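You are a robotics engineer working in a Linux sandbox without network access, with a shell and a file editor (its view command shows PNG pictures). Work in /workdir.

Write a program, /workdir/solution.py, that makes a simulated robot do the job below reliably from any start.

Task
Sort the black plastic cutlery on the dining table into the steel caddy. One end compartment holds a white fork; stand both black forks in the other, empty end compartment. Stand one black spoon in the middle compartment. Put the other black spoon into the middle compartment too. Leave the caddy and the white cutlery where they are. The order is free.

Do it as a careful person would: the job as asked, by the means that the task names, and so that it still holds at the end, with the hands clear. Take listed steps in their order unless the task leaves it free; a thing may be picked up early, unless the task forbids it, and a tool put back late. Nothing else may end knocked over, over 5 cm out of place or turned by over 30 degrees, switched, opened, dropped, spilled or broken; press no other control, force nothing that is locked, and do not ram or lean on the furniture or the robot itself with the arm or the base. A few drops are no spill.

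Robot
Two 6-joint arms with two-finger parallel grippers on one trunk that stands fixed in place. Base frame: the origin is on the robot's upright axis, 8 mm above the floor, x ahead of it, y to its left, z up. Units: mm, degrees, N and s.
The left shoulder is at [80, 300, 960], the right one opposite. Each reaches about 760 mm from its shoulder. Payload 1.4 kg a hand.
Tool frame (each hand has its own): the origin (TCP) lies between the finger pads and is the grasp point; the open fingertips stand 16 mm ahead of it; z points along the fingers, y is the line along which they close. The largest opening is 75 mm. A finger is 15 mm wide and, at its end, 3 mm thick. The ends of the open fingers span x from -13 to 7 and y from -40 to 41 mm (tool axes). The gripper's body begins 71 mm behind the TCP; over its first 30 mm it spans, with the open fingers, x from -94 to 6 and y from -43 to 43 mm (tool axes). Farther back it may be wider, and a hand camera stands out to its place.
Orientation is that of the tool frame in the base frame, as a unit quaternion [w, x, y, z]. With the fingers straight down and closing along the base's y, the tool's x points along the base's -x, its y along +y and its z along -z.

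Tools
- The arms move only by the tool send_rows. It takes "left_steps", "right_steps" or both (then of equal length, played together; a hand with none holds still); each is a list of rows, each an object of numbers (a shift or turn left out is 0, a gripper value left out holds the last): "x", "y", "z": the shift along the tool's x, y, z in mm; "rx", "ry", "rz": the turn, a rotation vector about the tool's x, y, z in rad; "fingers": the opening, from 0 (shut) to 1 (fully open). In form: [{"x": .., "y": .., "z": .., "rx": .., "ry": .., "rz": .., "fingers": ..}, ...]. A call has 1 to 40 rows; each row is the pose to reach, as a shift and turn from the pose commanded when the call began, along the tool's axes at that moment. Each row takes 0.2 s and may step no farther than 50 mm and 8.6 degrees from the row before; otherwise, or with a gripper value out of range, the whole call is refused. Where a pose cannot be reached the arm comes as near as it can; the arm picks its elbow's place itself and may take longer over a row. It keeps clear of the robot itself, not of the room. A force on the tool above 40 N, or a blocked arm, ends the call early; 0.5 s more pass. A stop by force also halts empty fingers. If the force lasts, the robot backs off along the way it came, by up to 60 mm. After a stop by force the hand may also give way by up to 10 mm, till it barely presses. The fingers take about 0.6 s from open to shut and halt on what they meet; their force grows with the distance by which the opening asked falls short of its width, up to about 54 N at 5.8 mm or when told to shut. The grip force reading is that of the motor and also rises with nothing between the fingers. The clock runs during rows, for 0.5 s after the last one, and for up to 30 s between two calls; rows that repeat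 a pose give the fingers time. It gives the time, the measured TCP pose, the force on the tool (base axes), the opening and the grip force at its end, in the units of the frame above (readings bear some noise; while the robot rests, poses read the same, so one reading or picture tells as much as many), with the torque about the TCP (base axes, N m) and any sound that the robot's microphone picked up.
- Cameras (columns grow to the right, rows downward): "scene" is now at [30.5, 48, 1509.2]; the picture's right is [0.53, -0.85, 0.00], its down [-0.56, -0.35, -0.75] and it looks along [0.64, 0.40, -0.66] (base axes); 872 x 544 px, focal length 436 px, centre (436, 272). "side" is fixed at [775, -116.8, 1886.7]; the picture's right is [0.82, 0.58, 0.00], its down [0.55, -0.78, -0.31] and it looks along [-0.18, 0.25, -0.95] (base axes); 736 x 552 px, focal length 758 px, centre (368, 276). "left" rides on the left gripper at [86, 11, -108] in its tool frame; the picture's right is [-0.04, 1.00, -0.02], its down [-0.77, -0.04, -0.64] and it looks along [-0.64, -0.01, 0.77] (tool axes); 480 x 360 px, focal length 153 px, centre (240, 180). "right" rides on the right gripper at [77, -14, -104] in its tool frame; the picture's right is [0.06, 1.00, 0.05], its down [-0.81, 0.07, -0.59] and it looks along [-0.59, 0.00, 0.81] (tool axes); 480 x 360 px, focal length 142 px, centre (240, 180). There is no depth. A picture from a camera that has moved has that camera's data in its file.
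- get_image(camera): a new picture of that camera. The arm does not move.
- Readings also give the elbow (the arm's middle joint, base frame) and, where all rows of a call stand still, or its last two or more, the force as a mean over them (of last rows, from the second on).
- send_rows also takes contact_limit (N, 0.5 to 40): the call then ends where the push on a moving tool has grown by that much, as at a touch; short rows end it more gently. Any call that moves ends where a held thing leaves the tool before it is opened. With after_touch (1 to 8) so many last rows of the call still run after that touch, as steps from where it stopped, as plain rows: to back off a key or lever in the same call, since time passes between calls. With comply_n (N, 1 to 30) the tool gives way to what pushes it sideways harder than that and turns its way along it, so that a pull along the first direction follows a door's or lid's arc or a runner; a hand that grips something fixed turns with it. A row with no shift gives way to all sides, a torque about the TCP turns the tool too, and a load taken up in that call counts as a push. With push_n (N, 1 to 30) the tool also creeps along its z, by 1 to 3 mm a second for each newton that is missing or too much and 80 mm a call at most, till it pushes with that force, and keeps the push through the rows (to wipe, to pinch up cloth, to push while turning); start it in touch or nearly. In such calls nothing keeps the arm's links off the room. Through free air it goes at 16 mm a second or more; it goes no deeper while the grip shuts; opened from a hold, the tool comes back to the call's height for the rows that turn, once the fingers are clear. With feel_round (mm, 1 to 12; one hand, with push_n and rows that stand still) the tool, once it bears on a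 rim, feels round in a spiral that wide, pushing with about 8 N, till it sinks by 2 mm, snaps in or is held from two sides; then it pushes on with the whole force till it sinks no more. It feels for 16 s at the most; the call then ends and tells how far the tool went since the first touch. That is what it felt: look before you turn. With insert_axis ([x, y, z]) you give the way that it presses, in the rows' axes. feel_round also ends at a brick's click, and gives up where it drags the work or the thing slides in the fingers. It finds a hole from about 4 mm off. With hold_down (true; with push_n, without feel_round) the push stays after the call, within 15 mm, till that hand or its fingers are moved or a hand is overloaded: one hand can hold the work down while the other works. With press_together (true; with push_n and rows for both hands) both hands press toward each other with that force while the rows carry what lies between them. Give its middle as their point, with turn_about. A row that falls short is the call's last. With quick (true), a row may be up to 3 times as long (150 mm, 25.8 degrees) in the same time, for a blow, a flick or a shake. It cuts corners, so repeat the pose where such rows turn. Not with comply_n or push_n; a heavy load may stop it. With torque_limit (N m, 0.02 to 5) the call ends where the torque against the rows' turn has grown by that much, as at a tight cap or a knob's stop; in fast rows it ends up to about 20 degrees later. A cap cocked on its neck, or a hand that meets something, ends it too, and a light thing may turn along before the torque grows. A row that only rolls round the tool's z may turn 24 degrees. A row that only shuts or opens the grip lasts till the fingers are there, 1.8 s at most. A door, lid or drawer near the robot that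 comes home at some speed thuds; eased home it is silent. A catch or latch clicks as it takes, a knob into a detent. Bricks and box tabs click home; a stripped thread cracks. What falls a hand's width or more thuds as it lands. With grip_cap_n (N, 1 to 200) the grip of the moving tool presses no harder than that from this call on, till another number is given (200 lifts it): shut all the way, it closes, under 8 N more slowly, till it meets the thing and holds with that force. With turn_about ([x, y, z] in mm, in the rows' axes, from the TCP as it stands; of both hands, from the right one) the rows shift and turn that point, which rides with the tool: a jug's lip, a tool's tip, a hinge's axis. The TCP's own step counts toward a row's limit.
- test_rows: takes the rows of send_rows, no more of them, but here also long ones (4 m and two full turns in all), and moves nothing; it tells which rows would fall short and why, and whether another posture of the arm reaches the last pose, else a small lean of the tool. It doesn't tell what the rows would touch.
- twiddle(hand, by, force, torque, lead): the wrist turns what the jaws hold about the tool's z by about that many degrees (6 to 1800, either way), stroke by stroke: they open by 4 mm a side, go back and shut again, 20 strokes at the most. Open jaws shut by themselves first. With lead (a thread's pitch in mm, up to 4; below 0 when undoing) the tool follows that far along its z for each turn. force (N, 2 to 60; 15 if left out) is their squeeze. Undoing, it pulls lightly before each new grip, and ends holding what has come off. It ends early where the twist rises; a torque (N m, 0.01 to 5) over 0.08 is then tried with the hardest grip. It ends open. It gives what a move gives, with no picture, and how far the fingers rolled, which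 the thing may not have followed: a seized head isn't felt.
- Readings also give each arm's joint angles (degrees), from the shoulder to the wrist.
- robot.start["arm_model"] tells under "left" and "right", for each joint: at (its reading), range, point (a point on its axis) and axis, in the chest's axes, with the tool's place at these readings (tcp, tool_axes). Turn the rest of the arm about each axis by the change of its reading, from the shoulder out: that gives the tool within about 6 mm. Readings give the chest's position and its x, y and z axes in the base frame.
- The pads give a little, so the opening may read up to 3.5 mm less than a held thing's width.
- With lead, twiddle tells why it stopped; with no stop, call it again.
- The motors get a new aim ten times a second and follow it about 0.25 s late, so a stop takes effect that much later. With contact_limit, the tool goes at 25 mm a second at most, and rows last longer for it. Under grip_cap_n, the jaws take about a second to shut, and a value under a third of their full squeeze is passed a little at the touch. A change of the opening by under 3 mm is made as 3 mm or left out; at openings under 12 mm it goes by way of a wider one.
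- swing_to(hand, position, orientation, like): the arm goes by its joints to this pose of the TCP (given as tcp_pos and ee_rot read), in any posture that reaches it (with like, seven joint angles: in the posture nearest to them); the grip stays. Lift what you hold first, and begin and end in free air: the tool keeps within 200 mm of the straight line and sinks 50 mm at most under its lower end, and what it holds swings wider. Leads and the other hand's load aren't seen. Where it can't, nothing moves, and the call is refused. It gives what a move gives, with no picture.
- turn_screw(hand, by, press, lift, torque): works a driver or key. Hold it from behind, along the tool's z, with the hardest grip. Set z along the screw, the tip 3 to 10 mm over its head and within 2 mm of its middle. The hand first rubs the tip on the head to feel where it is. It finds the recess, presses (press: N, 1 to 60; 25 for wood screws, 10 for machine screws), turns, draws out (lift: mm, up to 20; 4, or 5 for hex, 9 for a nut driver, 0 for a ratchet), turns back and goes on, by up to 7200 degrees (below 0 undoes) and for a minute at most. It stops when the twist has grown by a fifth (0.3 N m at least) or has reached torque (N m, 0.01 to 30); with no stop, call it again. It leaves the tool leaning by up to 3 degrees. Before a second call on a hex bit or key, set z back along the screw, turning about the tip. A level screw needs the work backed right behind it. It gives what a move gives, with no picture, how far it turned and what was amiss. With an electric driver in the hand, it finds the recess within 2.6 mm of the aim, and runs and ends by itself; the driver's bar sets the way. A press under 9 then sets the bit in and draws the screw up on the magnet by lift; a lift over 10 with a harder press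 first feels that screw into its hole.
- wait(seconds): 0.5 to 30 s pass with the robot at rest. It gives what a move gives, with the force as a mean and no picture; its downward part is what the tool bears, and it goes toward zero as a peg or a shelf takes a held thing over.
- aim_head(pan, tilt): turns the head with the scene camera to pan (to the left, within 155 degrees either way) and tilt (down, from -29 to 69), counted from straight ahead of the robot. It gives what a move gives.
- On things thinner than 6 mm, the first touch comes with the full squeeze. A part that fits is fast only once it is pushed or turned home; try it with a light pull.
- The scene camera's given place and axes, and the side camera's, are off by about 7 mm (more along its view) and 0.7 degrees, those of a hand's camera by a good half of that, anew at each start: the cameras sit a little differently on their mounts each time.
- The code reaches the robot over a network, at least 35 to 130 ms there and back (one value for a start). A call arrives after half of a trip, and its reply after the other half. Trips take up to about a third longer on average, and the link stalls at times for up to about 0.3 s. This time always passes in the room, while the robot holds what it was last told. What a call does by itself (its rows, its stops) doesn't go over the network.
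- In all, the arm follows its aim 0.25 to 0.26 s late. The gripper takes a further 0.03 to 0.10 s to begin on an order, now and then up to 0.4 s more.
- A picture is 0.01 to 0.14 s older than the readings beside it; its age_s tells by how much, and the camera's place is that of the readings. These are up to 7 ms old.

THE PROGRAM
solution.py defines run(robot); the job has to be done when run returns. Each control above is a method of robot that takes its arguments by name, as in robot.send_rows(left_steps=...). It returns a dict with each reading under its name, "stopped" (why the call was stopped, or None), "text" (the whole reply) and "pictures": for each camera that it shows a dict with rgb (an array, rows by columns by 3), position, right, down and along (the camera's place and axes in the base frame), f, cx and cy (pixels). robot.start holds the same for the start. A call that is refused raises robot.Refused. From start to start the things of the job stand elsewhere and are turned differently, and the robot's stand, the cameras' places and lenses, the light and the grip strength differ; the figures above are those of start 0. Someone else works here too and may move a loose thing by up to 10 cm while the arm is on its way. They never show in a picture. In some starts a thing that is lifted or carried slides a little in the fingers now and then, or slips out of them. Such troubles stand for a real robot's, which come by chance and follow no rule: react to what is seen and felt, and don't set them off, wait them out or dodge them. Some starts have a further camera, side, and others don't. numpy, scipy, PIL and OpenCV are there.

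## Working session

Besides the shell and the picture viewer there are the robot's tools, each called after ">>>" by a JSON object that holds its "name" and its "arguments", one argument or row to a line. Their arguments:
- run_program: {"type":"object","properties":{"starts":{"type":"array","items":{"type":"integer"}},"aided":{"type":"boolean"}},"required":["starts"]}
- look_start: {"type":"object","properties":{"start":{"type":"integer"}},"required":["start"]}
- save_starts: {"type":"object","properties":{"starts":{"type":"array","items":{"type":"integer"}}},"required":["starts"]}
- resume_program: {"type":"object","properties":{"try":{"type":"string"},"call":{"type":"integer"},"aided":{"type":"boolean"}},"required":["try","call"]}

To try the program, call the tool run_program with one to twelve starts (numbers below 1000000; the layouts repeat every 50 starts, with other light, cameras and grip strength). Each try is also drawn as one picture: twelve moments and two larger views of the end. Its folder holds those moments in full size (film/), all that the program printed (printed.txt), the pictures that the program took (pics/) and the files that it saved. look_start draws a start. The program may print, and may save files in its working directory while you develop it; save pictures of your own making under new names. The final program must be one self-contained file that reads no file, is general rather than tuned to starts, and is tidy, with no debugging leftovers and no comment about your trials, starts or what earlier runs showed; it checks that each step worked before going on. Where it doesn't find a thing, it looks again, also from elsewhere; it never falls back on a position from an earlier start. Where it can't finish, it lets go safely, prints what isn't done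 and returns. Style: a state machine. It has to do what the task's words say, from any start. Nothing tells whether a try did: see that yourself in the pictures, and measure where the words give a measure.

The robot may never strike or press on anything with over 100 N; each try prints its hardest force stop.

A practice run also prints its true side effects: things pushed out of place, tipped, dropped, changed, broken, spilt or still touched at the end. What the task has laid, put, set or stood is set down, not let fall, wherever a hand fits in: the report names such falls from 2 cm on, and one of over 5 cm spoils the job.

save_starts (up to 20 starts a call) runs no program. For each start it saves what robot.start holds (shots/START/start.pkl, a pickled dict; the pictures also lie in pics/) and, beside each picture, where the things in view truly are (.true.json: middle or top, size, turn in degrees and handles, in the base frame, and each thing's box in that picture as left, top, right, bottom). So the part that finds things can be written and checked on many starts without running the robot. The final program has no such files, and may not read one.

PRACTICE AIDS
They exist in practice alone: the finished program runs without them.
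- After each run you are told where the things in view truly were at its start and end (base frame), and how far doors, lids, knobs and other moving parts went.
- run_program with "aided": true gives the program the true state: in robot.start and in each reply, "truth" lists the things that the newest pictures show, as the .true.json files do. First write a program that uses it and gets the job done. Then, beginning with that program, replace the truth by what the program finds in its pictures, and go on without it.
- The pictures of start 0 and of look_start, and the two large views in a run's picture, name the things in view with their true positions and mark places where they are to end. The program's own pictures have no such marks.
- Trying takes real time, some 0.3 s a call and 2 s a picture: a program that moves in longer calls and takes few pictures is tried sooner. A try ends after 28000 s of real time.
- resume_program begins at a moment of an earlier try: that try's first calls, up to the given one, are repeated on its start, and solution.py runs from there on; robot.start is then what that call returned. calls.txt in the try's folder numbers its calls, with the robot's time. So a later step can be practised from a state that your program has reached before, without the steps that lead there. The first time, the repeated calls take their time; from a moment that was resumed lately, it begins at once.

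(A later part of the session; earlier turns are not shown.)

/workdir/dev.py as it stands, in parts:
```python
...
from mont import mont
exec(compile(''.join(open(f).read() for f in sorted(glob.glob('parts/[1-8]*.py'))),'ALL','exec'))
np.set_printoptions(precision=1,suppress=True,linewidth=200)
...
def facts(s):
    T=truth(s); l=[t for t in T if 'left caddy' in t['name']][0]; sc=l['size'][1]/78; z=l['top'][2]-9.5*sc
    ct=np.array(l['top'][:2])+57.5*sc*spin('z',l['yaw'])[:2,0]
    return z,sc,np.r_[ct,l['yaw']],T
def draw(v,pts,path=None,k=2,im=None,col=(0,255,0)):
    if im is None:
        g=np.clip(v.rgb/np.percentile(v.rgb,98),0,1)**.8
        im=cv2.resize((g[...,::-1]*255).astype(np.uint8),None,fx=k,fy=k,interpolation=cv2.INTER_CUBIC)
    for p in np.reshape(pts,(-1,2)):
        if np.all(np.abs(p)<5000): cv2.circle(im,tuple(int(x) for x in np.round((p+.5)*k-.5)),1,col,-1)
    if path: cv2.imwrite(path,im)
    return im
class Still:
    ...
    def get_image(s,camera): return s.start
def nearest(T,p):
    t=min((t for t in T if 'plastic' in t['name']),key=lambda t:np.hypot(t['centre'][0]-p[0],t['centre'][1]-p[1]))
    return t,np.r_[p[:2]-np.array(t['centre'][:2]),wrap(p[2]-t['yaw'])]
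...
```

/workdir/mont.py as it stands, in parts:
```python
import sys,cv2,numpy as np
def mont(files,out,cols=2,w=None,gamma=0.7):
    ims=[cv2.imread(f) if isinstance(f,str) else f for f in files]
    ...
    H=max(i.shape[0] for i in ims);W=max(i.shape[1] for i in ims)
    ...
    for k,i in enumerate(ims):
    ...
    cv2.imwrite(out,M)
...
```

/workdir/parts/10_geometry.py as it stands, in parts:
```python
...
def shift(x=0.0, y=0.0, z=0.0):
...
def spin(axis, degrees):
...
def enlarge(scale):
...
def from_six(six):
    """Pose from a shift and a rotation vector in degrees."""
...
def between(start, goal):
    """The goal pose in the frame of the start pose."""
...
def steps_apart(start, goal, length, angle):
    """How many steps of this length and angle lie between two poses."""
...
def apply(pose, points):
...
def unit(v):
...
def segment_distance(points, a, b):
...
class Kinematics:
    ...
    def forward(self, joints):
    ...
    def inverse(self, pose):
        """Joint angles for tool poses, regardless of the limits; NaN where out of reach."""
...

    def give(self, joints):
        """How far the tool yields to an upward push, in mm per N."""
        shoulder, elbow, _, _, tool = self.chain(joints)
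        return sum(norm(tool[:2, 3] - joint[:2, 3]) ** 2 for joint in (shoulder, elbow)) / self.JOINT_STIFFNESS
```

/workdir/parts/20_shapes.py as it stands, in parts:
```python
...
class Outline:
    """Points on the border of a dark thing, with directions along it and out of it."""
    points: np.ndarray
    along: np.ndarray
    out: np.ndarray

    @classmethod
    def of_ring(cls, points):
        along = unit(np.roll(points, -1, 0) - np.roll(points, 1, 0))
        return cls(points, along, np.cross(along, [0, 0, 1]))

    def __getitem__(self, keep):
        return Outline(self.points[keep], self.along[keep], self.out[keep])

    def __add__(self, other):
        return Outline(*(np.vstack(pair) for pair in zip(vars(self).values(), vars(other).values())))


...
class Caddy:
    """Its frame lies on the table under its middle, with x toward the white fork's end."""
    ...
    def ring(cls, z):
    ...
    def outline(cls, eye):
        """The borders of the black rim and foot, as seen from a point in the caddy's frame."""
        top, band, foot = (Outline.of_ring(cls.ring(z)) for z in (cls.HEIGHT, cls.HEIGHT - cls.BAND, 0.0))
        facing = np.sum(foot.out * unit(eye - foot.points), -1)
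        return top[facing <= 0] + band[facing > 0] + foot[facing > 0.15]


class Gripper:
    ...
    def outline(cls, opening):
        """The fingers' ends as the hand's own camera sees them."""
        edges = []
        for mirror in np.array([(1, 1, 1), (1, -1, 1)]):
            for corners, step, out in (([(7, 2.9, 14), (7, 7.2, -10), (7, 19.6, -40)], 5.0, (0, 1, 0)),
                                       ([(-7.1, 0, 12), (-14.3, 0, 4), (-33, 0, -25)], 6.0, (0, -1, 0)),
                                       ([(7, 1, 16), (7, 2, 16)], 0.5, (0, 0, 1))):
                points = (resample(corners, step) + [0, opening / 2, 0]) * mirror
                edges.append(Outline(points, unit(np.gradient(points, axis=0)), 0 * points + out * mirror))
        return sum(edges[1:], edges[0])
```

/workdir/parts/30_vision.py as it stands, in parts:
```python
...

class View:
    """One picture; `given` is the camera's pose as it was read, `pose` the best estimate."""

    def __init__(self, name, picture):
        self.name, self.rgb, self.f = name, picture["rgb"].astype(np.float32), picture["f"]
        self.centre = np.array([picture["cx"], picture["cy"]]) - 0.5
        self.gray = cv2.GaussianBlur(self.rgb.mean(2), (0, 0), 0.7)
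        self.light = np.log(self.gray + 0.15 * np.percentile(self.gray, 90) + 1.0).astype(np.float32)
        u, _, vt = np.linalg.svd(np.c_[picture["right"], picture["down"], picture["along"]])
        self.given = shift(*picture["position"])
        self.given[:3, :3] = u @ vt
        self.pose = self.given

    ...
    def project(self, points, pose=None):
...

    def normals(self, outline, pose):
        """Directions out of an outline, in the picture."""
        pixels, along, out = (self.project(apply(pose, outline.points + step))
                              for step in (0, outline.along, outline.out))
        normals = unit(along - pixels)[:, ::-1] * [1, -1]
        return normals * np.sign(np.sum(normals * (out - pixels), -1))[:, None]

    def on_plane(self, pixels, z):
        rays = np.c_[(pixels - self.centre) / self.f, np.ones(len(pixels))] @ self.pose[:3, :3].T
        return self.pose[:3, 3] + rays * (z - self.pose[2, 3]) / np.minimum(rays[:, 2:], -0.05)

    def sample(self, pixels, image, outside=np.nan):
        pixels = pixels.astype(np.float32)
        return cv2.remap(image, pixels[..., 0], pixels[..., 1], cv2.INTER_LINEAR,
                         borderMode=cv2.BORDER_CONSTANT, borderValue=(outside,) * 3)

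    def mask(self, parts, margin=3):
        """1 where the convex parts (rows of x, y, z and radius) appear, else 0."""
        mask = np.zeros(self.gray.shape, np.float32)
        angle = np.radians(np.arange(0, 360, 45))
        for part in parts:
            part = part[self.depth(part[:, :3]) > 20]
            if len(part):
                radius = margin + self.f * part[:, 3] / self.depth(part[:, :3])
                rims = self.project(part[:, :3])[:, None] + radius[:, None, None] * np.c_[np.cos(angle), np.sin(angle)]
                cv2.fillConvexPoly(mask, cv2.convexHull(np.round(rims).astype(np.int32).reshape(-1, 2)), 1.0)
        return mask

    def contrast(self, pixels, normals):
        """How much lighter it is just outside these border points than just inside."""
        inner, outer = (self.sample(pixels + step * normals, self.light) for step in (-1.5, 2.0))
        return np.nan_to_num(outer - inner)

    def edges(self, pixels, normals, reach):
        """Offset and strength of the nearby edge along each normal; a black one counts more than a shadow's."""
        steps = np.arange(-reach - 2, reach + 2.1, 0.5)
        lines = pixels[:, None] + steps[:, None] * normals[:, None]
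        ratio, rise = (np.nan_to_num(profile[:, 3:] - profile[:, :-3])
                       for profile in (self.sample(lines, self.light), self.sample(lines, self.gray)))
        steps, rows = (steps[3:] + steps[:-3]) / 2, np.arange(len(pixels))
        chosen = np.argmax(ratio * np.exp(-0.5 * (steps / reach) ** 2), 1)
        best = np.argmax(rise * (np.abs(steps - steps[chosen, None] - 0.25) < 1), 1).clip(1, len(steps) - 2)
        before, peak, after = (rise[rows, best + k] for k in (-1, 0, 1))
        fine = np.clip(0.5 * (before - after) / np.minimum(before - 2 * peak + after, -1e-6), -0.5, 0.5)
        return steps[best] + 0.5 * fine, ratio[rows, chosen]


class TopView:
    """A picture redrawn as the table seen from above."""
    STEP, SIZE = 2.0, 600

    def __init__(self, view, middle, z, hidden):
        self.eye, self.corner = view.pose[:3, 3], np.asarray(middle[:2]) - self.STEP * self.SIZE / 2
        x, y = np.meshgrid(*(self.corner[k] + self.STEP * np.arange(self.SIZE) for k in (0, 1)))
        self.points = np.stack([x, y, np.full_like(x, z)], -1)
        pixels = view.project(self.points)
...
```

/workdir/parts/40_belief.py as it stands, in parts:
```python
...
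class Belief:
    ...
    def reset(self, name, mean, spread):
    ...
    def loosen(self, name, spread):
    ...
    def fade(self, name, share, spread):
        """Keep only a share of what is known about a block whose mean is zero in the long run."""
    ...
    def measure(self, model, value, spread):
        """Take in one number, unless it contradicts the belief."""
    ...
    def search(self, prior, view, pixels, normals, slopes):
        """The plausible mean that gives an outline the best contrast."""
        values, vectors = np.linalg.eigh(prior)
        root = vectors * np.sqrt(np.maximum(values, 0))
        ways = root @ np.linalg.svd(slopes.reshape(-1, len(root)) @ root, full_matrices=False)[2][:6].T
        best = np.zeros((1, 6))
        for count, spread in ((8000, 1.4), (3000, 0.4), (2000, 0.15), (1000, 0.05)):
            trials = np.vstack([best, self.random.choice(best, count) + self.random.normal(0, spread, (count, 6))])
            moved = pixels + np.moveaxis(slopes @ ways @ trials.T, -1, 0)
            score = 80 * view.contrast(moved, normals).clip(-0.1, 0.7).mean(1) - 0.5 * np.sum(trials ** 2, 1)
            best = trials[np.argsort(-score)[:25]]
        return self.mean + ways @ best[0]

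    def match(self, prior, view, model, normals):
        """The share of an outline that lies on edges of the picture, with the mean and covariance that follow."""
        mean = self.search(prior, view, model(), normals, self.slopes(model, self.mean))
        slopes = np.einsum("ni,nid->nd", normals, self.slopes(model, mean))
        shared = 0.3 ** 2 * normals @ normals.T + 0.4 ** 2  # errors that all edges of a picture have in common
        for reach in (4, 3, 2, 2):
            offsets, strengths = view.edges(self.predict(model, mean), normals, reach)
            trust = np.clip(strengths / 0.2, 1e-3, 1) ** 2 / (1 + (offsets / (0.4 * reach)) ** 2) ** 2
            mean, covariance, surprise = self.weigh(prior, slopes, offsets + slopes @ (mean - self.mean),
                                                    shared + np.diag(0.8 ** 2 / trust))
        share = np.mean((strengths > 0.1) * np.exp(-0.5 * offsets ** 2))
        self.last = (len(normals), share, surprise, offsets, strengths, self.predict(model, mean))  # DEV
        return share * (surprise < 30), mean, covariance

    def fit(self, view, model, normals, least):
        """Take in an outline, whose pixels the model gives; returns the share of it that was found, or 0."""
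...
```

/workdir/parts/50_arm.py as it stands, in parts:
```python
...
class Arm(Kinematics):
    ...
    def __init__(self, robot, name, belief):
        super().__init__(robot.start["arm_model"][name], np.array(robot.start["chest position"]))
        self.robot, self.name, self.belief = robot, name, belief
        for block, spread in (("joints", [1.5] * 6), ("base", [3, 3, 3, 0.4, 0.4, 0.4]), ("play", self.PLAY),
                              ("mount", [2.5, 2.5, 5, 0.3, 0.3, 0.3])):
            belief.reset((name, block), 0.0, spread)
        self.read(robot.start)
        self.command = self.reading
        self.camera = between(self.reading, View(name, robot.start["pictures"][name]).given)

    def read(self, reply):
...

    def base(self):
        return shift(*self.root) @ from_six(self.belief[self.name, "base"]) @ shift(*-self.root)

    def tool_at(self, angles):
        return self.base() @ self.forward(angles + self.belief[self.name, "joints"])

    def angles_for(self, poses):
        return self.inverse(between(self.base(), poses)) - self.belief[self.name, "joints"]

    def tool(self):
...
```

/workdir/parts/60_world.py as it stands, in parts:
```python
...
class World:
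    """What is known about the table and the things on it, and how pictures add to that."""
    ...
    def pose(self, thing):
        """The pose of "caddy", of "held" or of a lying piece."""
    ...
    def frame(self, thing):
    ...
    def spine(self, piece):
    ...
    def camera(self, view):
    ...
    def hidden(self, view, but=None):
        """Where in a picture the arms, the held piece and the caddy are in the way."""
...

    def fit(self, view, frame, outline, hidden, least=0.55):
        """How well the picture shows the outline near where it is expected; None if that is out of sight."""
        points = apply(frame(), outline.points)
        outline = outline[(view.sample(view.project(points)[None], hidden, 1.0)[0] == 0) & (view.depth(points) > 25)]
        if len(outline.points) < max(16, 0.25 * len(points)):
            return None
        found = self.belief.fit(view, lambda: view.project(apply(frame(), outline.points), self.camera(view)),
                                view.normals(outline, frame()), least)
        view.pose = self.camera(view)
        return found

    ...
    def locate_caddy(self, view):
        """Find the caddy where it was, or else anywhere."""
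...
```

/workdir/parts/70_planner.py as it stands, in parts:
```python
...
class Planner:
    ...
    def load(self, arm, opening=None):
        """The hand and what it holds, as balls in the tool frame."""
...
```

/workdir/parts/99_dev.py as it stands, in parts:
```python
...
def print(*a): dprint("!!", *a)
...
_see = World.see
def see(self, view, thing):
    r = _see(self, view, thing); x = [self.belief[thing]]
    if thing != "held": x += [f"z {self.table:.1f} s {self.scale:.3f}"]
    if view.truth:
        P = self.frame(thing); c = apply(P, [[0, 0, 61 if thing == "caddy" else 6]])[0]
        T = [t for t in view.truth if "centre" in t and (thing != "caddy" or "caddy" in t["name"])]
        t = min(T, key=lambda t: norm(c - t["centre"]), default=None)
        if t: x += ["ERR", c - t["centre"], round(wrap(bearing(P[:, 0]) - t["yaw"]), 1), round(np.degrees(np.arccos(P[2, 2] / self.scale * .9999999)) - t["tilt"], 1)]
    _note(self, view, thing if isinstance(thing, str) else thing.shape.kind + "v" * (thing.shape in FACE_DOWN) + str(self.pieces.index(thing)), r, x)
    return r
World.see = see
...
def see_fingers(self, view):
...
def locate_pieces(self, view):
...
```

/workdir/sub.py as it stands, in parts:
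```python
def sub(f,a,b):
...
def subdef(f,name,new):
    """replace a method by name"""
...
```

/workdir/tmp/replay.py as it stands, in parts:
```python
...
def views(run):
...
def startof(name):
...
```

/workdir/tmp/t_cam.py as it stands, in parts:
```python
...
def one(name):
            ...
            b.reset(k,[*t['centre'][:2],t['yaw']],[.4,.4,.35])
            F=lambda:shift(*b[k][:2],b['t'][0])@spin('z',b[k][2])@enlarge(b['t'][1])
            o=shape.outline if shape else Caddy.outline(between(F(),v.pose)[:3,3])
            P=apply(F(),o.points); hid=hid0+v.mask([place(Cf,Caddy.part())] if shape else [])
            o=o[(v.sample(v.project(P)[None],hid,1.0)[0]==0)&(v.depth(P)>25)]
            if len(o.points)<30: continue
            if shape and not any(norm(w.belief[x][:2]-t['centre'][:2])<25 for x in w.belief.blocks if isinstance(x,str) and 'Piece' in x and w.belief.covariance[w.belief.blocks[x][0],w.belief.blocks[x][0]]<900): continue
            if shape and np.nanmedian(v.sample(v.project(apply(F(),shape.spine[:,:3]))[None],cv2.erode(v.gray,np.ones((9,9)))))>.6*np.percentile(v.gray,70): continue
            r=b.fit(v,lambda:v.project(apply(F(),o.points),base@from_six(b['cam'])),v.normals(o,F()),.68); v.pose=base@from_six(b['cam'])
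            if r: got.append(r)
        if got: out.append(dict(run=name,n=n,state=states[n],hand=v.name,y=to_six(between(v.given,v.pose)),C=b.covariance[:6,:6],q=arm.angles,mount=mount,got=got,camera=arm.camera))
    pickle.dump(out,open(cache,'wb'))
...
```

```bash
cd /workdir && rm -rf old/p27 && cp -r parts old/p27 && python3 - <<'E'
from sub import *
import re
s=open(V).read()
i=s.index('    def contrast(self'); j=s.index('class TopView')
s=s[:i].rstrip()+'''


class Edges:
    """The borders of dark things in a picture; all tones below `black`, a share of white, count as one."""

    def __init__(self, view, black):
        white = float(np.percentile(view.gray, 90))
        self.gray = np.maximum(view.gray, black * white)
        self.light = np.log(self.gray + max(0.15 - black, 0.0) * white + 1.0)

'''+s[i:j].replace('def edges(','def nearest(')+s[j:]
s=s.replace('''        self.light = np.log(self.gray + 0.15 * np.percentile(self.gray, 90) + 1.0).astype(np.float32)
''','')
old=s[s.index('    def sample(self'):s.index('    def mask(self')]
s=s.replace(old,'').replace('class View:','''def sample(pixels, image, outside=np.nan):
    pixels = pixels.astype(np.float32)
    return cv2.remap(image, pixels[..., 0], pixels[..., 1], cv2.INTER_LINEAR,
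                     borderMode=cv2.BORDER_CONSTANT, borderValue=(outside,) * 3)


class View:''').replace('self.sample(','sample(').replace('view.sample(','sample(')
open(V,'w').write(s)
s=open(W).read().replace('view.sample(','sample('); open(W,'w').write(s)
s=open(B).read().replace('view.contrast','edges.contrast').replace('view.edges(','edges.nearest(').replace(' view,',' edges,'); open(B,'w').write(s)
sub(W,'def fit(self, view, frame, outline, hidden, least=0.55):','def fit(self, view, frame, outline, hidden, least=0.55, black=0.0):')
sub(W,'''        found = self.belief.fit(view, lambda: view.project(apply(frame(), outline.points), self.camera(view)),
                                view.normals(outline, frame()), least)
''','''
        def pixels():
            return view.project(apply(frame(), outline.points), self.camera(view))

        found = self.belief.fit(Edges(view, black), pixels, view.normals(outline, frame()), least)
''')
subdef(W,'see','''
    def see(self, view, thing):
        if thing == "caddy":  # its lit rim is lighter than its inside
            outline, options = Caddy.outline(between(self.frame(thing), view.pose)[:3, 3]), {"black": 0.19}
        elif thing == "held":
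            outline, options = self.held.piece.shape.outline, {}
        else:  # a lying piece's shadow may hide one side of it
            outline, options = thing.shape.outline, {"least": 0.42}
        return self.fit(view, lambda: self.frame(thing), outline, self.hidden(view, but=thing), **options)
''')
sub(A,'''        for block, spread in (("joints", [1.5] * 6), ("base", [3, 3, 3, 0.4, 0.4, 0.4]), ("play", self.PLAY),
                              ("mount", [2.5, 2.5, 5, 0.3, 0.3, 0.3])):
            belief.reset((name, block), 0.0, spread)
        self.read(robot.start)
''','''        belief.reset((name, "joints"), 0.0, [0.4, 0.5, 0.5, 2.1, 1.4, 2.5])
        belief.reset((name, "base"), [0, 0, 0, 0, -0.7, 0], [2.5, 3.5, 2.5, 0.3, 0.3, 0.3])
        belief.reset((name, "mount"), 0.0, [2.8, 2.8, 5.5, 0.33, 0.33, 0.33])
        belief.reset((name, "play"), 0.0, self.PLAY)
        self.read(robot.start)
        self.levers = (self.forward(self.angles + np.eye(6)) - self.forward(self.angles))[:, :3, 3]
''')
subdef(A,'base','''
    def base(self):
        """The error of the arm's mounting; in the home posture it makes up for the joints' errors."""
        root = self.root - self.belief[self.name, "joints"] @ self.levers
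        return shift(*root) @ from_six(self.belief[self.name, "base"]) @ shift(*-self.root)

    def joint_errors(self, angles):
        return self.belief[self.name, "joints"] + self.sag(angles)
''')
sub(A,'self.forward(angles + self.belief[self.name, "joints"])','self.forward(angles + self.joint_errors(angles))')
sub(A,'''        return self.inverse(between(self.base(), poses)) - self.belief[self.name, "joints"]''','''        angles = self.inverse(between(self.base(), poses))
        return angles - self.joint_errors(angles)''')
sub(G,'''    def give(self, joints):''','''    @staticmethod
    def sag(joints):
        """How far the joints yield to the arm's own weight, unseen by the motors."""
        q = np.radians(np.moveaxis(joints, -1, 0))
        pitch, none = q[1] + q[2] + q[3], np.zeros_like(q[0])
        return np.stack([none, 0.56 * np.sin(q[1]), none, 1.2 * np.sin(pitch), np.cos(pitch) * np.sin(q[4]), none], -1)

    def give(self, joints):''')
E
grep -n "sample\|\.light\b" mock.py parts/99_dev.py tmp/t_cam.py | head; grep -n "joints\|offset\|err" mock.py | head -20; cat lib_dev.py | head -30
```

```text
tmp/t_cam.py:33:            o=o[(v.sample(v.project(P)[None],hid,1.0)[0]==0)&(v.depth(P)>25)]
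tmp/t_cam.py:36:            if shape and np.nanmedian(v.sample(v.project(apply(F(),shape.spine[:,:3]))[None],cv2.erode(v.gray,np.ones((9,9)))))>.6*np.percentile(v.gray,70): continue
import json,pickle,glob,os,numpy as np
def truth(s):
    out={}
    for f in glob.glob(f'shots/{s}/pics/*.true.json'):
        for t in json.load(open(f))['things']:
            out[(t['name'],tuple(t.get('centre',t.get('top'))))]=t
    return list(out.values())
def start(s): return pickle.load(open(f'shots/{s}/start.pkl','rb'))
```

```bash
cd /workdir && sed -i "s#glob.glob('parts/\[1-8\]\*.py')#glob.glob(os.environ.get('PARTS','parts')+'/[1-8]*.py')#" dev.py && sed -i "s/v\.sample(/sample(/g; s/r=b.fit(v,/r=b.fit(Edges(v,0 if shape else .19),/" tmp/t_cam.py && mv tmp/cam tmp/cam_old && python3 tmp/t_cam.py 026 021 015 014 013 2>&1 | tail -5; python3 tmp/t_model6.py
cat > tmp/t_bench.py <<'E'
import sys,os; os.environ['OMP_NUM_THREADS']=os.environ['OPENBLAS_NUM_THREADS']='1'; sys.path[:0]=['.','tmp']
from replay import *
R=[]
for f in sorted(glob.glob('tmp/cam/*.pkl')):
    O={x['n']:x for x in pickle.load(open(f,'rb'))}; name=os.path.basename(f)[:-4]; z,sc,c,T=facts(int(name.split('start')[1])); w=World(Still(startof(name))); log=[]; E=[]; k=0
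    sc=np.mean([t['size'][0]/(161 if 'fork' in t['name'] else 153.4) for t in T if 'plastic' in t['name']][:4]); states={}
    for l in open(f'runs/{name}/log.txt'):
        if l.startswith('=='): st=l.split()[1]
        m=re.match(r'\s+(\d+) (left|right|scene) (\w+)',l)
        if m: states[int(m[1])]=st
    for n,v,d in views(name):
        for a in w.arms.values(): a.read(d['read'])
        if v.name=='scene':
            if w.lying: break
            v.pose=w.camera(v); w.locate_caddy(v); w.locate_pieces(v); prev=None; continue
        if states.get(n) not in('calibrate','approach'): break
        a=w.arms[v.name]
        if prev is not None: w.belief.fade((a.name,'play'),np.exp(-steps_apart(prev,a.reading,300,60)),a.PLAY)
        prev=a.reading; v.pose=w.camera(v); w.see_fingers(v)
        if states[n]=='calibrate':
            r=w.see(v,'caddy'); L=w.belief.last
            for p in w.lying: w.see(v,p)
        else:
            p=min(w.lying,key=lambda p:segment_distance(a.tool()[:2,3],*w.spine(p)[[0,-1],:2])); w.belief.loosen(p,[1,1,.5]); r=w.see(v,p); L=w.belief.last
        log.append(f"{'*' if L[0]<0 else ''}{100*(r or 0):.0f}/{L[2]:.0f}")
        if n in O and r: E.append([w.table-z,100*(w.scale/sc-1),(v.pose[2,3]-w.table)-((v.given@from_six(O[n]['y']))[2,3]-z)])
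    if len(E)>1: print(name.ljust(12),np.array(E[1]),np.array(E[-1]),*log); R.append(E[1]+E[-1])
print(np.mean(R,0),np.sqrt(np.mean(np.square(R),0)))
E
(PARTS=old/p27 python3 tmp/t_bench.py > tmp/b_old.txt 2>&1 &); python3 tmp/t_bench.py; sleep 5; cat tmp/b_old.txt
```

```text
785.2 {'jhome0': 2.11, 'jhome1': 1.02, 'jhome2': 2.45, 'jahome': 0.3, 'baset0': 1.31, 'baset1': 2.92, 'baset2': 1.66, 'baser': 0.27, 'mountt': 2.94, 'mountr': 0.29, 'playt': 1.3, 'playr': 0.21, 'noise': 0.9} [ 1.02  0.96  0.54 -0.69] [0.07 0.11 0.06 0.08]
013_start13r 41 appro 42 [ 1.1  3.1  1.7  1.7 -0.  -0.3] [-19.  42.  70.  58. -22.  87.] [0.8 1.  0.7 0.9] dq [-0.3  0.8 -0.4  0.  -1.4 -0.5] 1
013_start13r 43 appro 58 [ 0.7 -8.  -4.7 -2.8 -0.6  0.3] [-19.  56.  58.  66. -21.  88.] [0.9 0.7 0.8] dq [ 0.8 -0.9  0.1  0.4  2.1  1.2] 3
013_start13r 59 carry 23 [-5.2 -0.9 -1.4 -0.3  0.2  0.2] [-15.  28.  71.  42. -16. -17.] [0.8] dq [-0.5  0.  -0.  -0.  -0.4 -0.4] 0
014_start20l 5 calib 20 [ 3.1 -0.5 -1.1 -0.   0.1 -0.1] [-16.  42.  50.  40.  19.  17.] [0.9 0.7] dq [ 0.4  0.1 -0.  -0.   0.1  0.1] 0
014_start20l 11 appro 22 [-3.3 -1.8  1.6 -0.8  1.1  0.3] [-19.  48.  64.  71.  -8.  67.] [1.  0.8 0.9] dq [-0.1 -0.5  0.8 -1.1  0.2 -0.4] 4
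014_start24l 7 calib 21 [-4.3 -0.   8.4  0.1  0.  -0.2] [ 36.   7. 104.  27. -23. -16.] [0.7] dq [-0.   1.2 -0.8 -0.7  0.1 -0.3] 1
014_start24l 98 appro 34 [-7.9  0.7  4.  -0.1  1.7  0.3] [ 10.  60.  48.  75.   3. -62.] [0.8 0.7] dq [-0.1  0.5 -1.   0.1 -0.2 -0.3] 8
014_start26r 5 calib 23 [-1.2  0.  -0.7 -0.  -0.3  0. ] [ 10.  30.  76.  26. -19. -17.] [0.8 0.9 0.9] dq [-0.2 -0.  -0.  -0.   0.1  0.1] 0
014_start26r 7 calib 22 [ 2.2  0.2  0.9  0.   0.2 -0. ] [ 10.  34.  71.  29. -20. -18.] [0.8 0.9 0.9] dq [ 0.3 -0.   0.1 -0.   0.1  0. ] 0
014_start3r 13 appro 55 [ 5.  -0.4  3.6 -1.3 -0.9 -0. ] [ -8.  66.  37.  80. -11.  73.] [0.8 0.7] dq [-0.2  0.3 -0.4 -0.4  0.5  0.1] 2
014_start3r 178 appro 29 [ 4.9 -0.8  4.9 -0.6  0.2  0.8] [ -0.  58.  36.  57.  -8. 112.] [1.  0.7] dq [-0.4  0.4 -0.3 -0.8  0.4  0.2] 0
015_start3r 13 appro 26 [ 3.3 -1.5  3.  -1.3 -0.7 -0. ] [ -8.  64.  39.  78. -11.  73.] [0.9 0.7] dq [-0.1  0.2 -0.2 -0.3  0.6  0.2] 1
015_start3r 66 appro 27 [ 1.7  3.1  4.9  0.1 -0.3  0.2] [ 5. 59. 40. 65. -2. 84.] [1.  0.7] dq [-0.5  0.3 -0.2 -0.3 -0.1 -0.2] 0
021_start11l 11 appro 47 [ 7.9  0.4  3.5 -1.  -1.   0.8] [-48.  45.  87.  61. -13.  34.] [0.7 0.7] dq [ 0.3  0.6 -0.9 -0.4  0.5  1.5] 1
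021_start8l 74 carry 28 [ 1.4 -0.5  0.2  0.  -1.   0.2] [-41.  40.  66.  39.  15.  16.] [0.8] dq [-0.1  0.1 -0.   0.1  0.4  0.6] 0
021_start8l 148 carry 20 [ 0.3  0.5  0.6  0.2  0.6 -0.1] [-41.  40.  65.  39.  15.  16.] [0.8] dq [ 0.1  0.1 -0.2  0.  -0.3 -0.4] 0
013_start0   [-1.9 -0.1  1.2] [-2.7  0.2 -1.9] 94/2 84/3 78/1 78/2
013_start13  [-1.5 -0.4  0.8] [-0.3 -0.7 -2.1] 76/2 74/2 97/1 97/1
013_start4   [ 0.5 -0.6  0.3] [-1.2 -0.1  0.3] 82/1 67/5 97/1 91/2
013_start7   [ 0.8  0.5 -1.9] [ 0.4  0.4 -1.3] 82/2 84/2 80/3 0/3
014_start1   [ 1.4 -2.1 -5.2] [ 2.2 -2.  -3.6] 58/1 65/3 94/2 84/2 84/0
014_start16  [ 1.7 -1.1 -1.6] [-1.5 -0.5 -1.4] 91/2 82/1 76/4 77/3 88/2
014_start20  [0.4 0.2 0.1] [-0.2  0.3  1.9] 87/1 73/9 94/6 95/1 94/1
014_start24  [1.4 0.1 1.8] [ 1.4 -0.1 -2.7] 84/9 70/2 71/3 0/0
014_start26  [-0.9 -0.5 -0.1] [-4.5  0.8  3.7] 81/2 *73/15 88/5 84/4 87/2 84/8 83/1
014_start3   [-1.3 -0.1  0.3] [-2.4  0.7  5.5] 77/3 88/1 93/8 95/1 86/12
015_start0   [-1.2 -0.3  0.6] [-4.3  0.6  2.3] 93/2 84/4 82/1 74/1 76/1
015_start2   [ 4.9 -2.5 -4.3] [ 3.7 -2.3 -3.1] 81/3 71/2 73/0 70/0 70/0
015_start20  [-0.2  0.4  0.5] [-1.5  0.8  1. ] 85/1 85/4 94/7 95/1 96/0
015_start3   [-1.5 -0.1  0.7] [-2.6  0.7  5. ] 77/3 88/1 93/9 94/2 91/6
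015_start5   [ 0.4 -0.6 -1.9] [-1.1 -0.2 -1.3] 81/4 77/3 86/4 0/0
021_start10  [ 3.1 -1.4 -3.2] [ 3.1 -1.4 -3.2] 92/7 72/7
021_start11  [-2.2  0.9  8.8] [-1.8  0.8  2.5] 75/2 77/1 94/0 0/0
021_start12  [ 0.3  1.9 -5.3] [-2.5  2.1  3.6] 67/4 60/7 70/2 75/2 78/0
021_start14  [0.8 0.2 6.8] [ 0.9  0.  -2.1] 86/1 70/4 80/1 75/0 79/1
021_start20  [-0.6  0.3  0. ] [-0.4  0.1 -0.8] 88/1 91/4 93/4 95/1 95/0
021_start5   [ 0.2 -0.5 -1.8] [-0.7 -0.2 -1.7] 80/4 75/1 87/3 0/1
021_start8   [-1.1  0.3 -1. ] [-1.1  0.3 -1. ] 65/2 71/3 95/6 0/0
021_start9   [  5.7  -0.9 -12.8] [ 4.2 -0.7 -4.6] 59/2 59/2 68/5 66/1 63/1
026_start10  [ 2.5 -1.3 -3.1] [ 2.4 -1.1 -2.2] 88/7 72/6 87/3 80/1
026_start17  [3.1 1.  3.4] [4.  0.5 0.7] 71/3 69/3 87/2 84/0 86/1
026_start19  [-1.1  1.5  0.7] [-0.2  0.9  1.7] 74/4 66/1 86/1 88/0 88/0
[ 0.5 -0.2 -0.6 -0.3  0.  -0.2] [2.1 1.  4.  2.4 0.9 2.7]
013_start0   [-3.1  0.  -0.2] [ 2.3 -0.4 -2.8] 90/2 90/2 79/4 78/1
013_start13  [-4.6 -0.1  1. ] [-2.8 -0.4  0.3] 85/2 73/2 98/1 97/2
013_start4   [-7.1 -0.4  0.6] [-7.8 -0.2  2.3] 88/1 81/5 97/2 92/2
013_start7   [-6.5  1.1  0.6] [-5.9  1.4  3.1] 89/3 92/8 82/1 0/2
014_start1   [-2.3 -2.1 -6. ] [ 0.5 -2.  -2.5] 64/1 88/3 90/4 82/3 85/0
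014_start16  [-2.1 -0.9 -1.9] [-5.9 -0.7 -1.3] 94/4 85/1 77/4 76/3 89/2
014_start20  [0.7 0.3 0.4] [0.6 0.3 2.4] 91/2 75/8 94/3 94/1 94/0
014_start24  [-3.7  0.7  7.1] [-3.  -0.3  2.7] 90/8 78/7 73/8 0/1
014_start26  [ 1.6 -1.2 -1.9] [-6.   0.6  2.8] 84/3 *84/12 95/7 86/5 84/11 86/4 83/2
014_start3   [-2.9  1.   2.1] [-1.   0.8  8.2] 88/3 89/2 92/4 94/1 82/9
015_start0   [-2.6  0.  -0.1] [ 0.2 -0.   1.3] 89/3 88/3 82/4 76/1 76/1
015_start2   [-2.3 -1.9 -3.1] [ 3.1 -2.4 -3.1] 88/5 81/2 71/5 70/1 70/0
015_start20  [-3.1  1.1  2. ] [-1.3  0.9  1.9] 90/2 88/3 94/2 95/1 95/0
015_start3   [-3.9  1.   2.5] [-1.4  0.9  6.5] 86/3 89/2 93/7 93/1 89/4
015_start5   [ 3.9 -0.8 -1.8] [ 5.4 -0.9 -1.2] 90/8 86/2 85/3 0/0
021_start11  [-2.3  0.1  6.3] [ 2.4 -0.6 -1.2] 81/3 96/4 93/6 0/0
021_start12  [ 3.9  0.1 -8.2] [-0.4  0.5  1.4] 74/2 71/1 74/4 76/1 77/0
021_start14  [-2.3 -0.3  7.7] [-1.6 -0.5 -1.4] 94/1 82/9 82/2 76/0 80/1
021_start20  [0.  0.6 0.5] [-0.2  0.4  0.7] 91/2 86/7 93/1 94/0 96/1
021_start5   [ 2.5 -0.3 -0.5] [ 3.2 -0.3 -0.5] 90/8 82/4 87/4 0/1
021_start8   [-2.   0.7  1.6] [-2.   0.7  1.6] 80/3 87/1 96/8 0/0
021_start9   [  3.1  -2.6 -13.6] [ 6.7 -2.7 -7.3] 76/2 83/4 69/3 66/1 62/1
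026_start10  [  6.7  -2.5 -14. ] [  6.7  -2.5 -14. ] 90/4 0/11 85/2 0/32
026_start17  [-7.4  0.6  7.1] [ 0.3 -1.2 -1.1] 85/3 93/12 86/2 81/1 84/3
026_start19  [-4.6  1.3  2. ] [-0.2  0.4  1.3] 82/3 90/8 88/2 89/1 88/2
[-1.6 -0.2 -0.4 -0.3 -0.3 -0. ] [3.9 1.1 5.4 3.7 1.1 4.2]
```

```bash
cd /workdir && python3 - <<'E'
from sub import *
s=open(V).read()
i=s.index('class Edges'); j=s.index('class TopView')
s=s[:i]+'''class Edges:
    """Looks for the points of an outline in a picture, each along its normal."""

    def __init__(self, view, outline, pose):
        pixels, along, out = (view.project(apply(pose, outline.points + step))
                              for step in (0, outline.along, outline.out))
        normals = unit(along - pixels)[:, ::-1] * [1, -1]
        self.normals = normals * np.sign(np.sum(normals * (out - pixels), -1))[:, None]
        self.gray, self.black = view.gray / float(np.percentile(view.gray, 90) + 1.0), outline.black

    def tone(self, pixels, step):
        return np.maximum(sample(pixels + step * self.normals, self.gray), self.black)

    def light(self, pixels, step):
        return np.log(self.tone(pixels, step) + np.maximum(0.155 - self.black, 0))

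    def contrast(self, pixels):
        """How much lighter it is just outside these border points than just inside."""
        return np.nan_to_num(self.light(pixels, 2.0) - self.light(pixels, -1.5))

    def nearest(self, pixels, reach):
        """Offset and strength of the edge near each point; a black one counts more than a shadow's."""
        steps = np.arange(-reach - 2, reach + 2.1, 0.5)
        profiles = (measure(pixels, steps[:, None, None]) for measure in (self.light, self.tone))
        ratio, rise = (np.nan_to_num(profile[3:] - profile[:-3]).T for profile in profiles)
        steps, rows = (steps[3:] + steps[:-3]) / 2, np.arange(len(pixels))
        chosen = np.argmax(ratio * np.exp(-0.5 * (steps / reach) ** 2), 1)
        best = np.argmax(rise * (np.abs(steps - steps[chosen, None] - 0.25) < 1), 1).clip(1, len(steps) - 2)
        before, peak, after = (rise[rows, best + k] for k in (-1, 0, 1))
        fine = np.clip(0.5 * (before - after) / np.minimum(before - 2 * peak + after, -1e-8), -0.5, 0.5)
        return steps[best] + 0.5 * fine, ratio[rows, chosen]


'''+s[j:]
s=s.replace(s[s.index('    def normals(self'):s.index('    def on_plane')],'')
open(V,'w').write(s)
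sub(B,'def search(self, prior, edges, pixels, normals, slopes)','def search(self, prior, edges, pixels, slopes)')
sub(B,'edges.contrast(moved, normals)','edges.contrast(moved)')
sub(B,'def match(self, prior, edges, model, normals)','def match(self, prior, edges, model)')
sub(B,'        mean = self.search(prior, edges, model(), normals, self','        normals = edges.normals\n        mean = self.search(prior, edges, model(), self')
sub(B,'mean), normals, reach)','mean), reach)')
sub(B,'def fit(self, edges, model, normals, least)','def fit(self, edges, model, least)')
sub(B,'self.covariance, edges, model, normals)','self.covariance, edges, model)')
sub(B,'3 * covariance, edges, model, normals)','3 * covariance, edges, model)')
sub(W,', least=0.55, black=0.0):',', least=0.55):')
sub(W,'Edges(view, black), pixels, view.normals(outline, frame()), least)','Edges(view, outline, frame()), pixels, least)')
subdef(W,'see','''
    def see(self, view, thing):
        if thing == "caddy":
            outline = Caddy.outline(between(self.frame(thing), view.pose)[:3, 3])
        else:
            outline = (self.held.piece if thing == "held" else thing).shape.outline
        least = 0.42 if thing in self.pieces else 0.55  # a lying piece's shadow may hide one side of it
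        return self.fit(view, lambda: self.frame(thing), outline, self.hidden(view, but=thing), least)
''')
sub(H,'''    out: np.ndarray

    @classmethod
    def of_ring(cls, points):
        along = unit(np.roll(points, -1, 0) - np.roll(points, 1, 0))
        return cls(points, along, np.cross(along, [0, 0, 1]))

    def __getitem__(self, keep):
        return Outline(self.points[keep], self.along[keep], self.out[keep])
''','''    out: np.ndarray
    black: np.ndarray  # the lightest tone that the thing is known to have there, as a share of white

    @classmethod
    def of_ring(cls, points, black=0.0):
        along = unit(np.roll(points, -1, 0) - np.roll(points, 1, 0))
        return cls(points, along, np.cross(along, [0, 0, 1]), np.full(len(points), black))

    def __getitem__(self, keep):
        return Outline(*(rows[keep] for rows in vars(self).values()))
''')
sub(H,'''        top, band, foot = (Outline.of_ring(cls.ring(z)) for z in (cls.HEIGHT, cls.HEIGHT - cls.BAND, 0.0))
''','''        top, band = (Outline.of_ring(cls.ring(z), black=0.19) for z in (cls.HEIGHT, cls.HEIGHT - cls.BAND))
        foot = Outline.of_ring(cls.ring(0.0))
''')
sub(H,'''                edges.append(Outline(points, unit(np.gradient(points, axis=0)), 0 * points + out * mirror))''','''                along = unit(np.gradient(points, axis=0))
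                edges.append(Outline(points, along, 0 * points + out * mirror, np.zeros(len(points))))''')
E
python3 tmp/t_bench.py
```

```text
Traceback (most recent call last):
  File "/workdir/tmp/t_bench.py", line 15, in <module>
    v.pose=w.camera(v); w.locate_caddy(v); w.locate_pieces(v); prev=None; continue
                        ~~~~~~~~~~~~~~^^^
  File "ALL", line 915, in locate_caddy
  File "ALL", line 872, in see
  File "ALL", line 282, in outline
  File "ALL", line 199, in __add__
  File "ALL", line 199, in <genexpr>
ValueError: all the input array dimensions except for the concatenation axis must match exactly, but along dimension 1, the array at index 0 has size 32 and the array at index 1 has size 31
```

```bash
cd /workdir && sed -i 's/Outline(\*(np.vstack(pair)/Outline(*(np.concatenate(pair)/' parts/20_shapes.py && python3 tmp/t_bench.py
```

```text
013_start0   [-0.9 -0.9 -0.1] [-1.9 -0.5 -3.2] 93/3 90/3 77/1 77/1
013_start13  [-2.  -0.6  1.2] [-0.4 -1.  -2.2] 77/2 72/2 97/1 97/1
013_start4   [ 0.1 -0.9  0.3] [-1.  -0.5 -0.1] 89/1 72/4 98/1 92/2
013_start7   [-0.7 -0.1  0.8] [-0.1 -0.3 -1.2] 87/2 97/5 82/0 0/2
014_start1   [ 2.7 -2.5 -6.2] [ 3.  -2.3 -4.4] 59/1 83/3 93/3 84/2 84/0
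014_start16  [ 1.8 -1.4 -1.8] [-1.3 -0.9 -1.9] 94/2 82/2 77/4 78/3 90/2
014_start20  [-0.6  0.   0.9] [-0.1 -0.   1.4] 91/1 71/8 94/6 95/1 94/1
014_start24  [-2.  -0.   5.5] [-0.4 -0.4 -1.3] 90/8 85/6 73/2 0/1
014_start26  [-1.7 -0.6  0.1] [-4.4  0.4  3.5] 81/3 *72/15 89/6 83/4 88/1 83/8 83/1
014_start3   [-1.4 -0.4  0.3] [-2.3  0.2  6.1] 77/3 88/2 90/7 94/1 84/11
015_start0   [-1.5 -0.7  0.3] [-4.3  0.2  1.6] 92/3 87/4 81/1 74/1 76/1
015_start2   [ 4.1 -2.7 -3.6] [ 3.6 -2.6 -3.1] 87/3 81/2 75/0 71/0 70/0
015_start20  [-1.7  0.4  1.6] [-1.9  0.7  0.9] 90/1 86/3 94/6 95/1 96/0
015_start3   [-1.5 -0.4  0.7] [-2.7  0.3  5.9] 78/3 88/1 91/6 94/1 88/5
015_start5   [-0.4 -0.7 -1.1] [-1.2 -0.5 -1.3] 86/4 80/2 86/4 0/0
021_start10  [ 2.4 -1.4 -2.3] [ 2.4 -1.4 -2.3] 92/8 84/7
021_start11  [-1.5  0.3  8.5] [-0.9  0.2  1.1] 81/3 96/3 94/1 0/0
021_start12  [-0.1  0.6 -6. ] [-1.4  0.5  1.2] 77/2 70/1 74/2 76/1 77/0
021_start14  [ 1.  -0.6  6.4] [ 1.  -0.7 -2.5] 91/1 79/5 82/1 76/0 79/1
021_start20  [-2.   0.2  1.1] [-0.8 -0.1 -0.9] 90/1 92/4 92/5 95/1 96/0
021_start5   [-0.8 -0.6 -0.6] [-1.  -0.5 -1.2] 85/4 80/1 87/3 0/1
021_start8   [-2.1  0.   0.3] [-2.1  0.   0.3] 72/3 72/2 95/5 0/0
021_start9   [  3.1  -2.2 -11.3] [ 2.8 -2.  -5. ] 78/2 78/4 69/1 67/1 64/1
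026_start10  [ 1.8 -1.2 -2.2] [ 1.4 -0.9 -1.1] 88/7 83/6 86/3 79/2
026_start17  [-2.4  0.7  8.9] [ 1.9 -0.5 -0.9] 87/3 92/6 88/1 84/1 84/1
026_start19  [-3.1  0.9  2.6] [-0.6  0.2  0.7] 82/3 90/5 88/0 89/0 88/1
[-0.4 -0.6  0.2 -0.5 -0.5 -0.4] [1.9 1.1 4.2 2.1 1.  2.7]
```

```bash
cd /workdir && python3 - <<'E'
s=open('tmp/t_bench.py').read()
s=s.replace("R=[]\n","R=[]; IM=[]\n").replace("for f in sorted(glob.glob('tmp/cam/*.pkl')):","for f in [f for f in sorted(glob.glob('tmp/cam/*.pkl')) if len(sys.argv)<2 or f[8:-4] in [a.split(':')[0] for a in sys.argv]]:")
s=s.replace("        if n in O and r:","""        if f'{name}:{n}' in sys.argv:
            px=L[5]; ok=(L[4]>.1)&(abs(L[3])<.8); m=np.clip((px.min(0)+px.max(0))/2,[90,90],[390,270]).astype(int)*4; im=draw(v,px[~ok],k=4,im=draw(v,px[ok],k=4),col=(0,0,255))
            IM.append(cv2.resize(im[m[1]-360:m[1]+360,m[0]-360:m[0]+360],(560,560),interpolation=cv2.INTER_AREA))
        if n in O and r:""")
s+="if IM: cv2.imwrite('tmp/m.png',np.vstack([np.hstack(IM[i:i+3]) for i in range(0,len(IM),3)]))\n"
open('tmp/t_bench.py','w').write(s)
E
python3 tmp/t_bench.py 014_start1:5 014_start20:7 021_start8:5 021_start9:5 021_start12:7 015_start2:7
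```

```text
014_start1   [ 2.7 -2.5 -6.2] [ 3.  -2.3 -4.4] 59/1 83/3 93/3 84/2 84/0
014_start20  [-0.6  0.   0.9] [-0.1 -0.   1.4] 91/1 71/8 94/6 95/1 94/1
015_start2   [ 4.1 -2.7 -3.6] [ 3.6 -2.6 -3.1] 87/3 81/2 75/0 71/0 70/0
021_start12  [-0.1  0.6 -6. ] [-1.4  0.5  1.2] 77/2 70/1 74/2 76/1 77/0
021_start8   [-2.1  0.   0.3] [-2.1  0.   0.3] 72/3 72/2 95/5 0/0
021_start9   [  3.1  -2.2 -11.3] [ 2.8 -2.  -5. ] 78/2 78/4 69/1 67/1 64/1
[ 1.2 -1.1 -4.3  1.  -1.1 -1.6] [2.5 1.8 6.  2.5 1.7 3.1]
```

View /workdir/tmp/m.png

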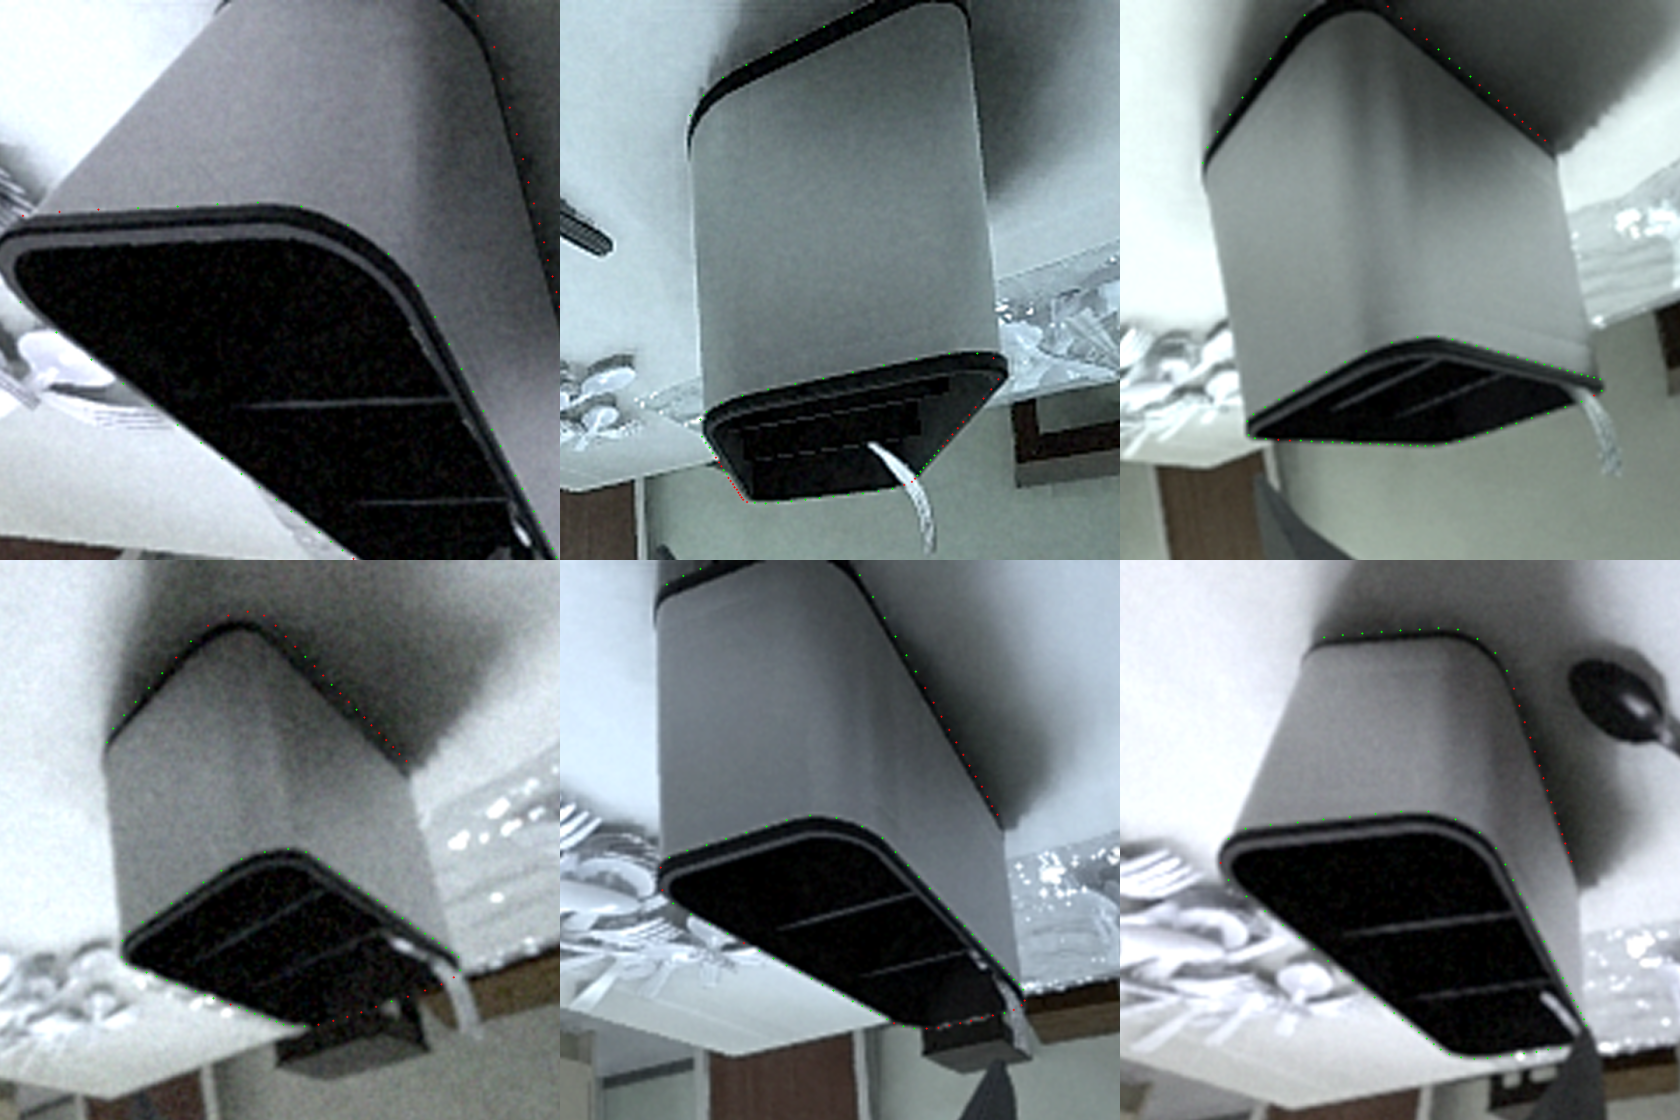

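```bash
cd /workdir && cat > tmp/t_cadshape.py <<'E'
import sys,os; os.environ['OMP_NUM_THREADS']=os.environ['OPENBLAS_NUM_THREADS']='1'; sys.path[:0]=['.','tmp']
from replay import *
np.set_printoptions(precision=2)
V=[]
for f in sorted(glob.glob('tmp/cam/*.pkl')):
    O={x['n']:x for x in pickle.load(open(f,'rb'))}; name=os.path.basename(f)[:-4]; z,sc,c,T=facts(int(name.split('start')[1]))
    sc=np.mean([t['size'][0]/(161 if 'fork' in t['name'] else 153.4) for t in T if 'plastic' in t['name']][:4])
    for n,v,d in views(name):
        if n>9: break
        if n in O and O[n]['state']=='calibrate': v.pose=v.given@from_six(O[n]['y']); V.append((v,shift(*c[:2],z)@spin('z',c[2])@enlarge(sc)))
print([ (np.array(t['size'])/sc) for t in T if 'cutlery caddy' in t['name']])
def pts(o,p):  # p: rim dx, rim dy, rim corner, top inset, top dz, band dz, foot dx, foot dy, foot corner
    P=o.points.copy(); foot=P[:,2]<1; top=P[:,2]>121; band=~foot&~top; way=o.out[:,:2]; cor=(1-np.abs(way).sum(1))[:,None]*way
    P[~foot,:2]+=(way*p[:2]+p[2]*cor)[~foot]; P[top,:2]-=p[3]*way[top]; P[top,2]+=p[4]; P[band,2]+=p[5]; P[foot,:2]+=(way*p[6:8]+p[8]*cor)[foot]
    return P
p=np.zeros(10)
for it in range(14):
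    A=np.diag(1/np.array([1,1,3,2,1,2,3,3,3,.5])**2); b=-A@p; S=[]
    for v,F in V:
        o=Caddy.outline(between(F,v.pose)[:3,3]); e=Edges(v,o,F); m=lambda x:v.project(apply(F,pts(o,p+x[6:])),v.pose@from_six(x[:6]))+(p[9]+x[15])*e.normals
        px=m(np.zeros(16)); off,st=e.nearest(px,3 if it<6 else 2); w=np.clip(st/.3,0,1)**2/(1+(off/1.)**2)**2; S.append(np.mean((st>.1)*np.exp(-.5*off**2)))
        J=np.stack([np.sum((m(1e-3*u)-px)*e.normals,1)/1e-3 for u in np.eye(16)],1); Hs=J.T@(w[:,None]*J)*4; g=J.T@(w*off)*4
        Ci=np.linalg.inv(Hs[:6,:6]+np.diag([.02]*3+[.5]*3)); A+=Hs[6:,6:]-Hs[6:,:6]@Ci@Hs[:6,6:]; b+=g[6:]-Hs[6:,:6]@Ci@g[:6]; v.u=Ci,g[:6],Hs[:6,6:]
    dp=np.linalg.solve(A,b)*(it>2); p+=dp
    for v,F in V: v.pose=v.pose@from_six(v.u[0]@(v.u[1]-v.u[2]@dp))
    if it in(2,6,13): print(p,np.mean(S).round(3),np.min(S).round(2))
print(np.sqrt(np.diag(np.linalg.inv(A))))
E
python3 tmp/t_cadshape.py
```

```text
[array([179.98,  87.77, 122.21])]
[0. 0. 0. 0. 0. 0. 0. 0. 0. 0.] 0.813 0.26
[ 0.65 -0.15 -1.5  -0.07 -0.55 -0.7  -0.02 -0.17 -1.25  0.15] 0.845 0.32
[ 0.71 -0.19 -1.56 -0.1  -0.64 -0.71 -0.02 -0.21 -1.22  0.17] 0.852 0.62
[0.28 0.15 0.18 0.09 0.36 0.34 0.33 0.22 0.25 0.09]
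```

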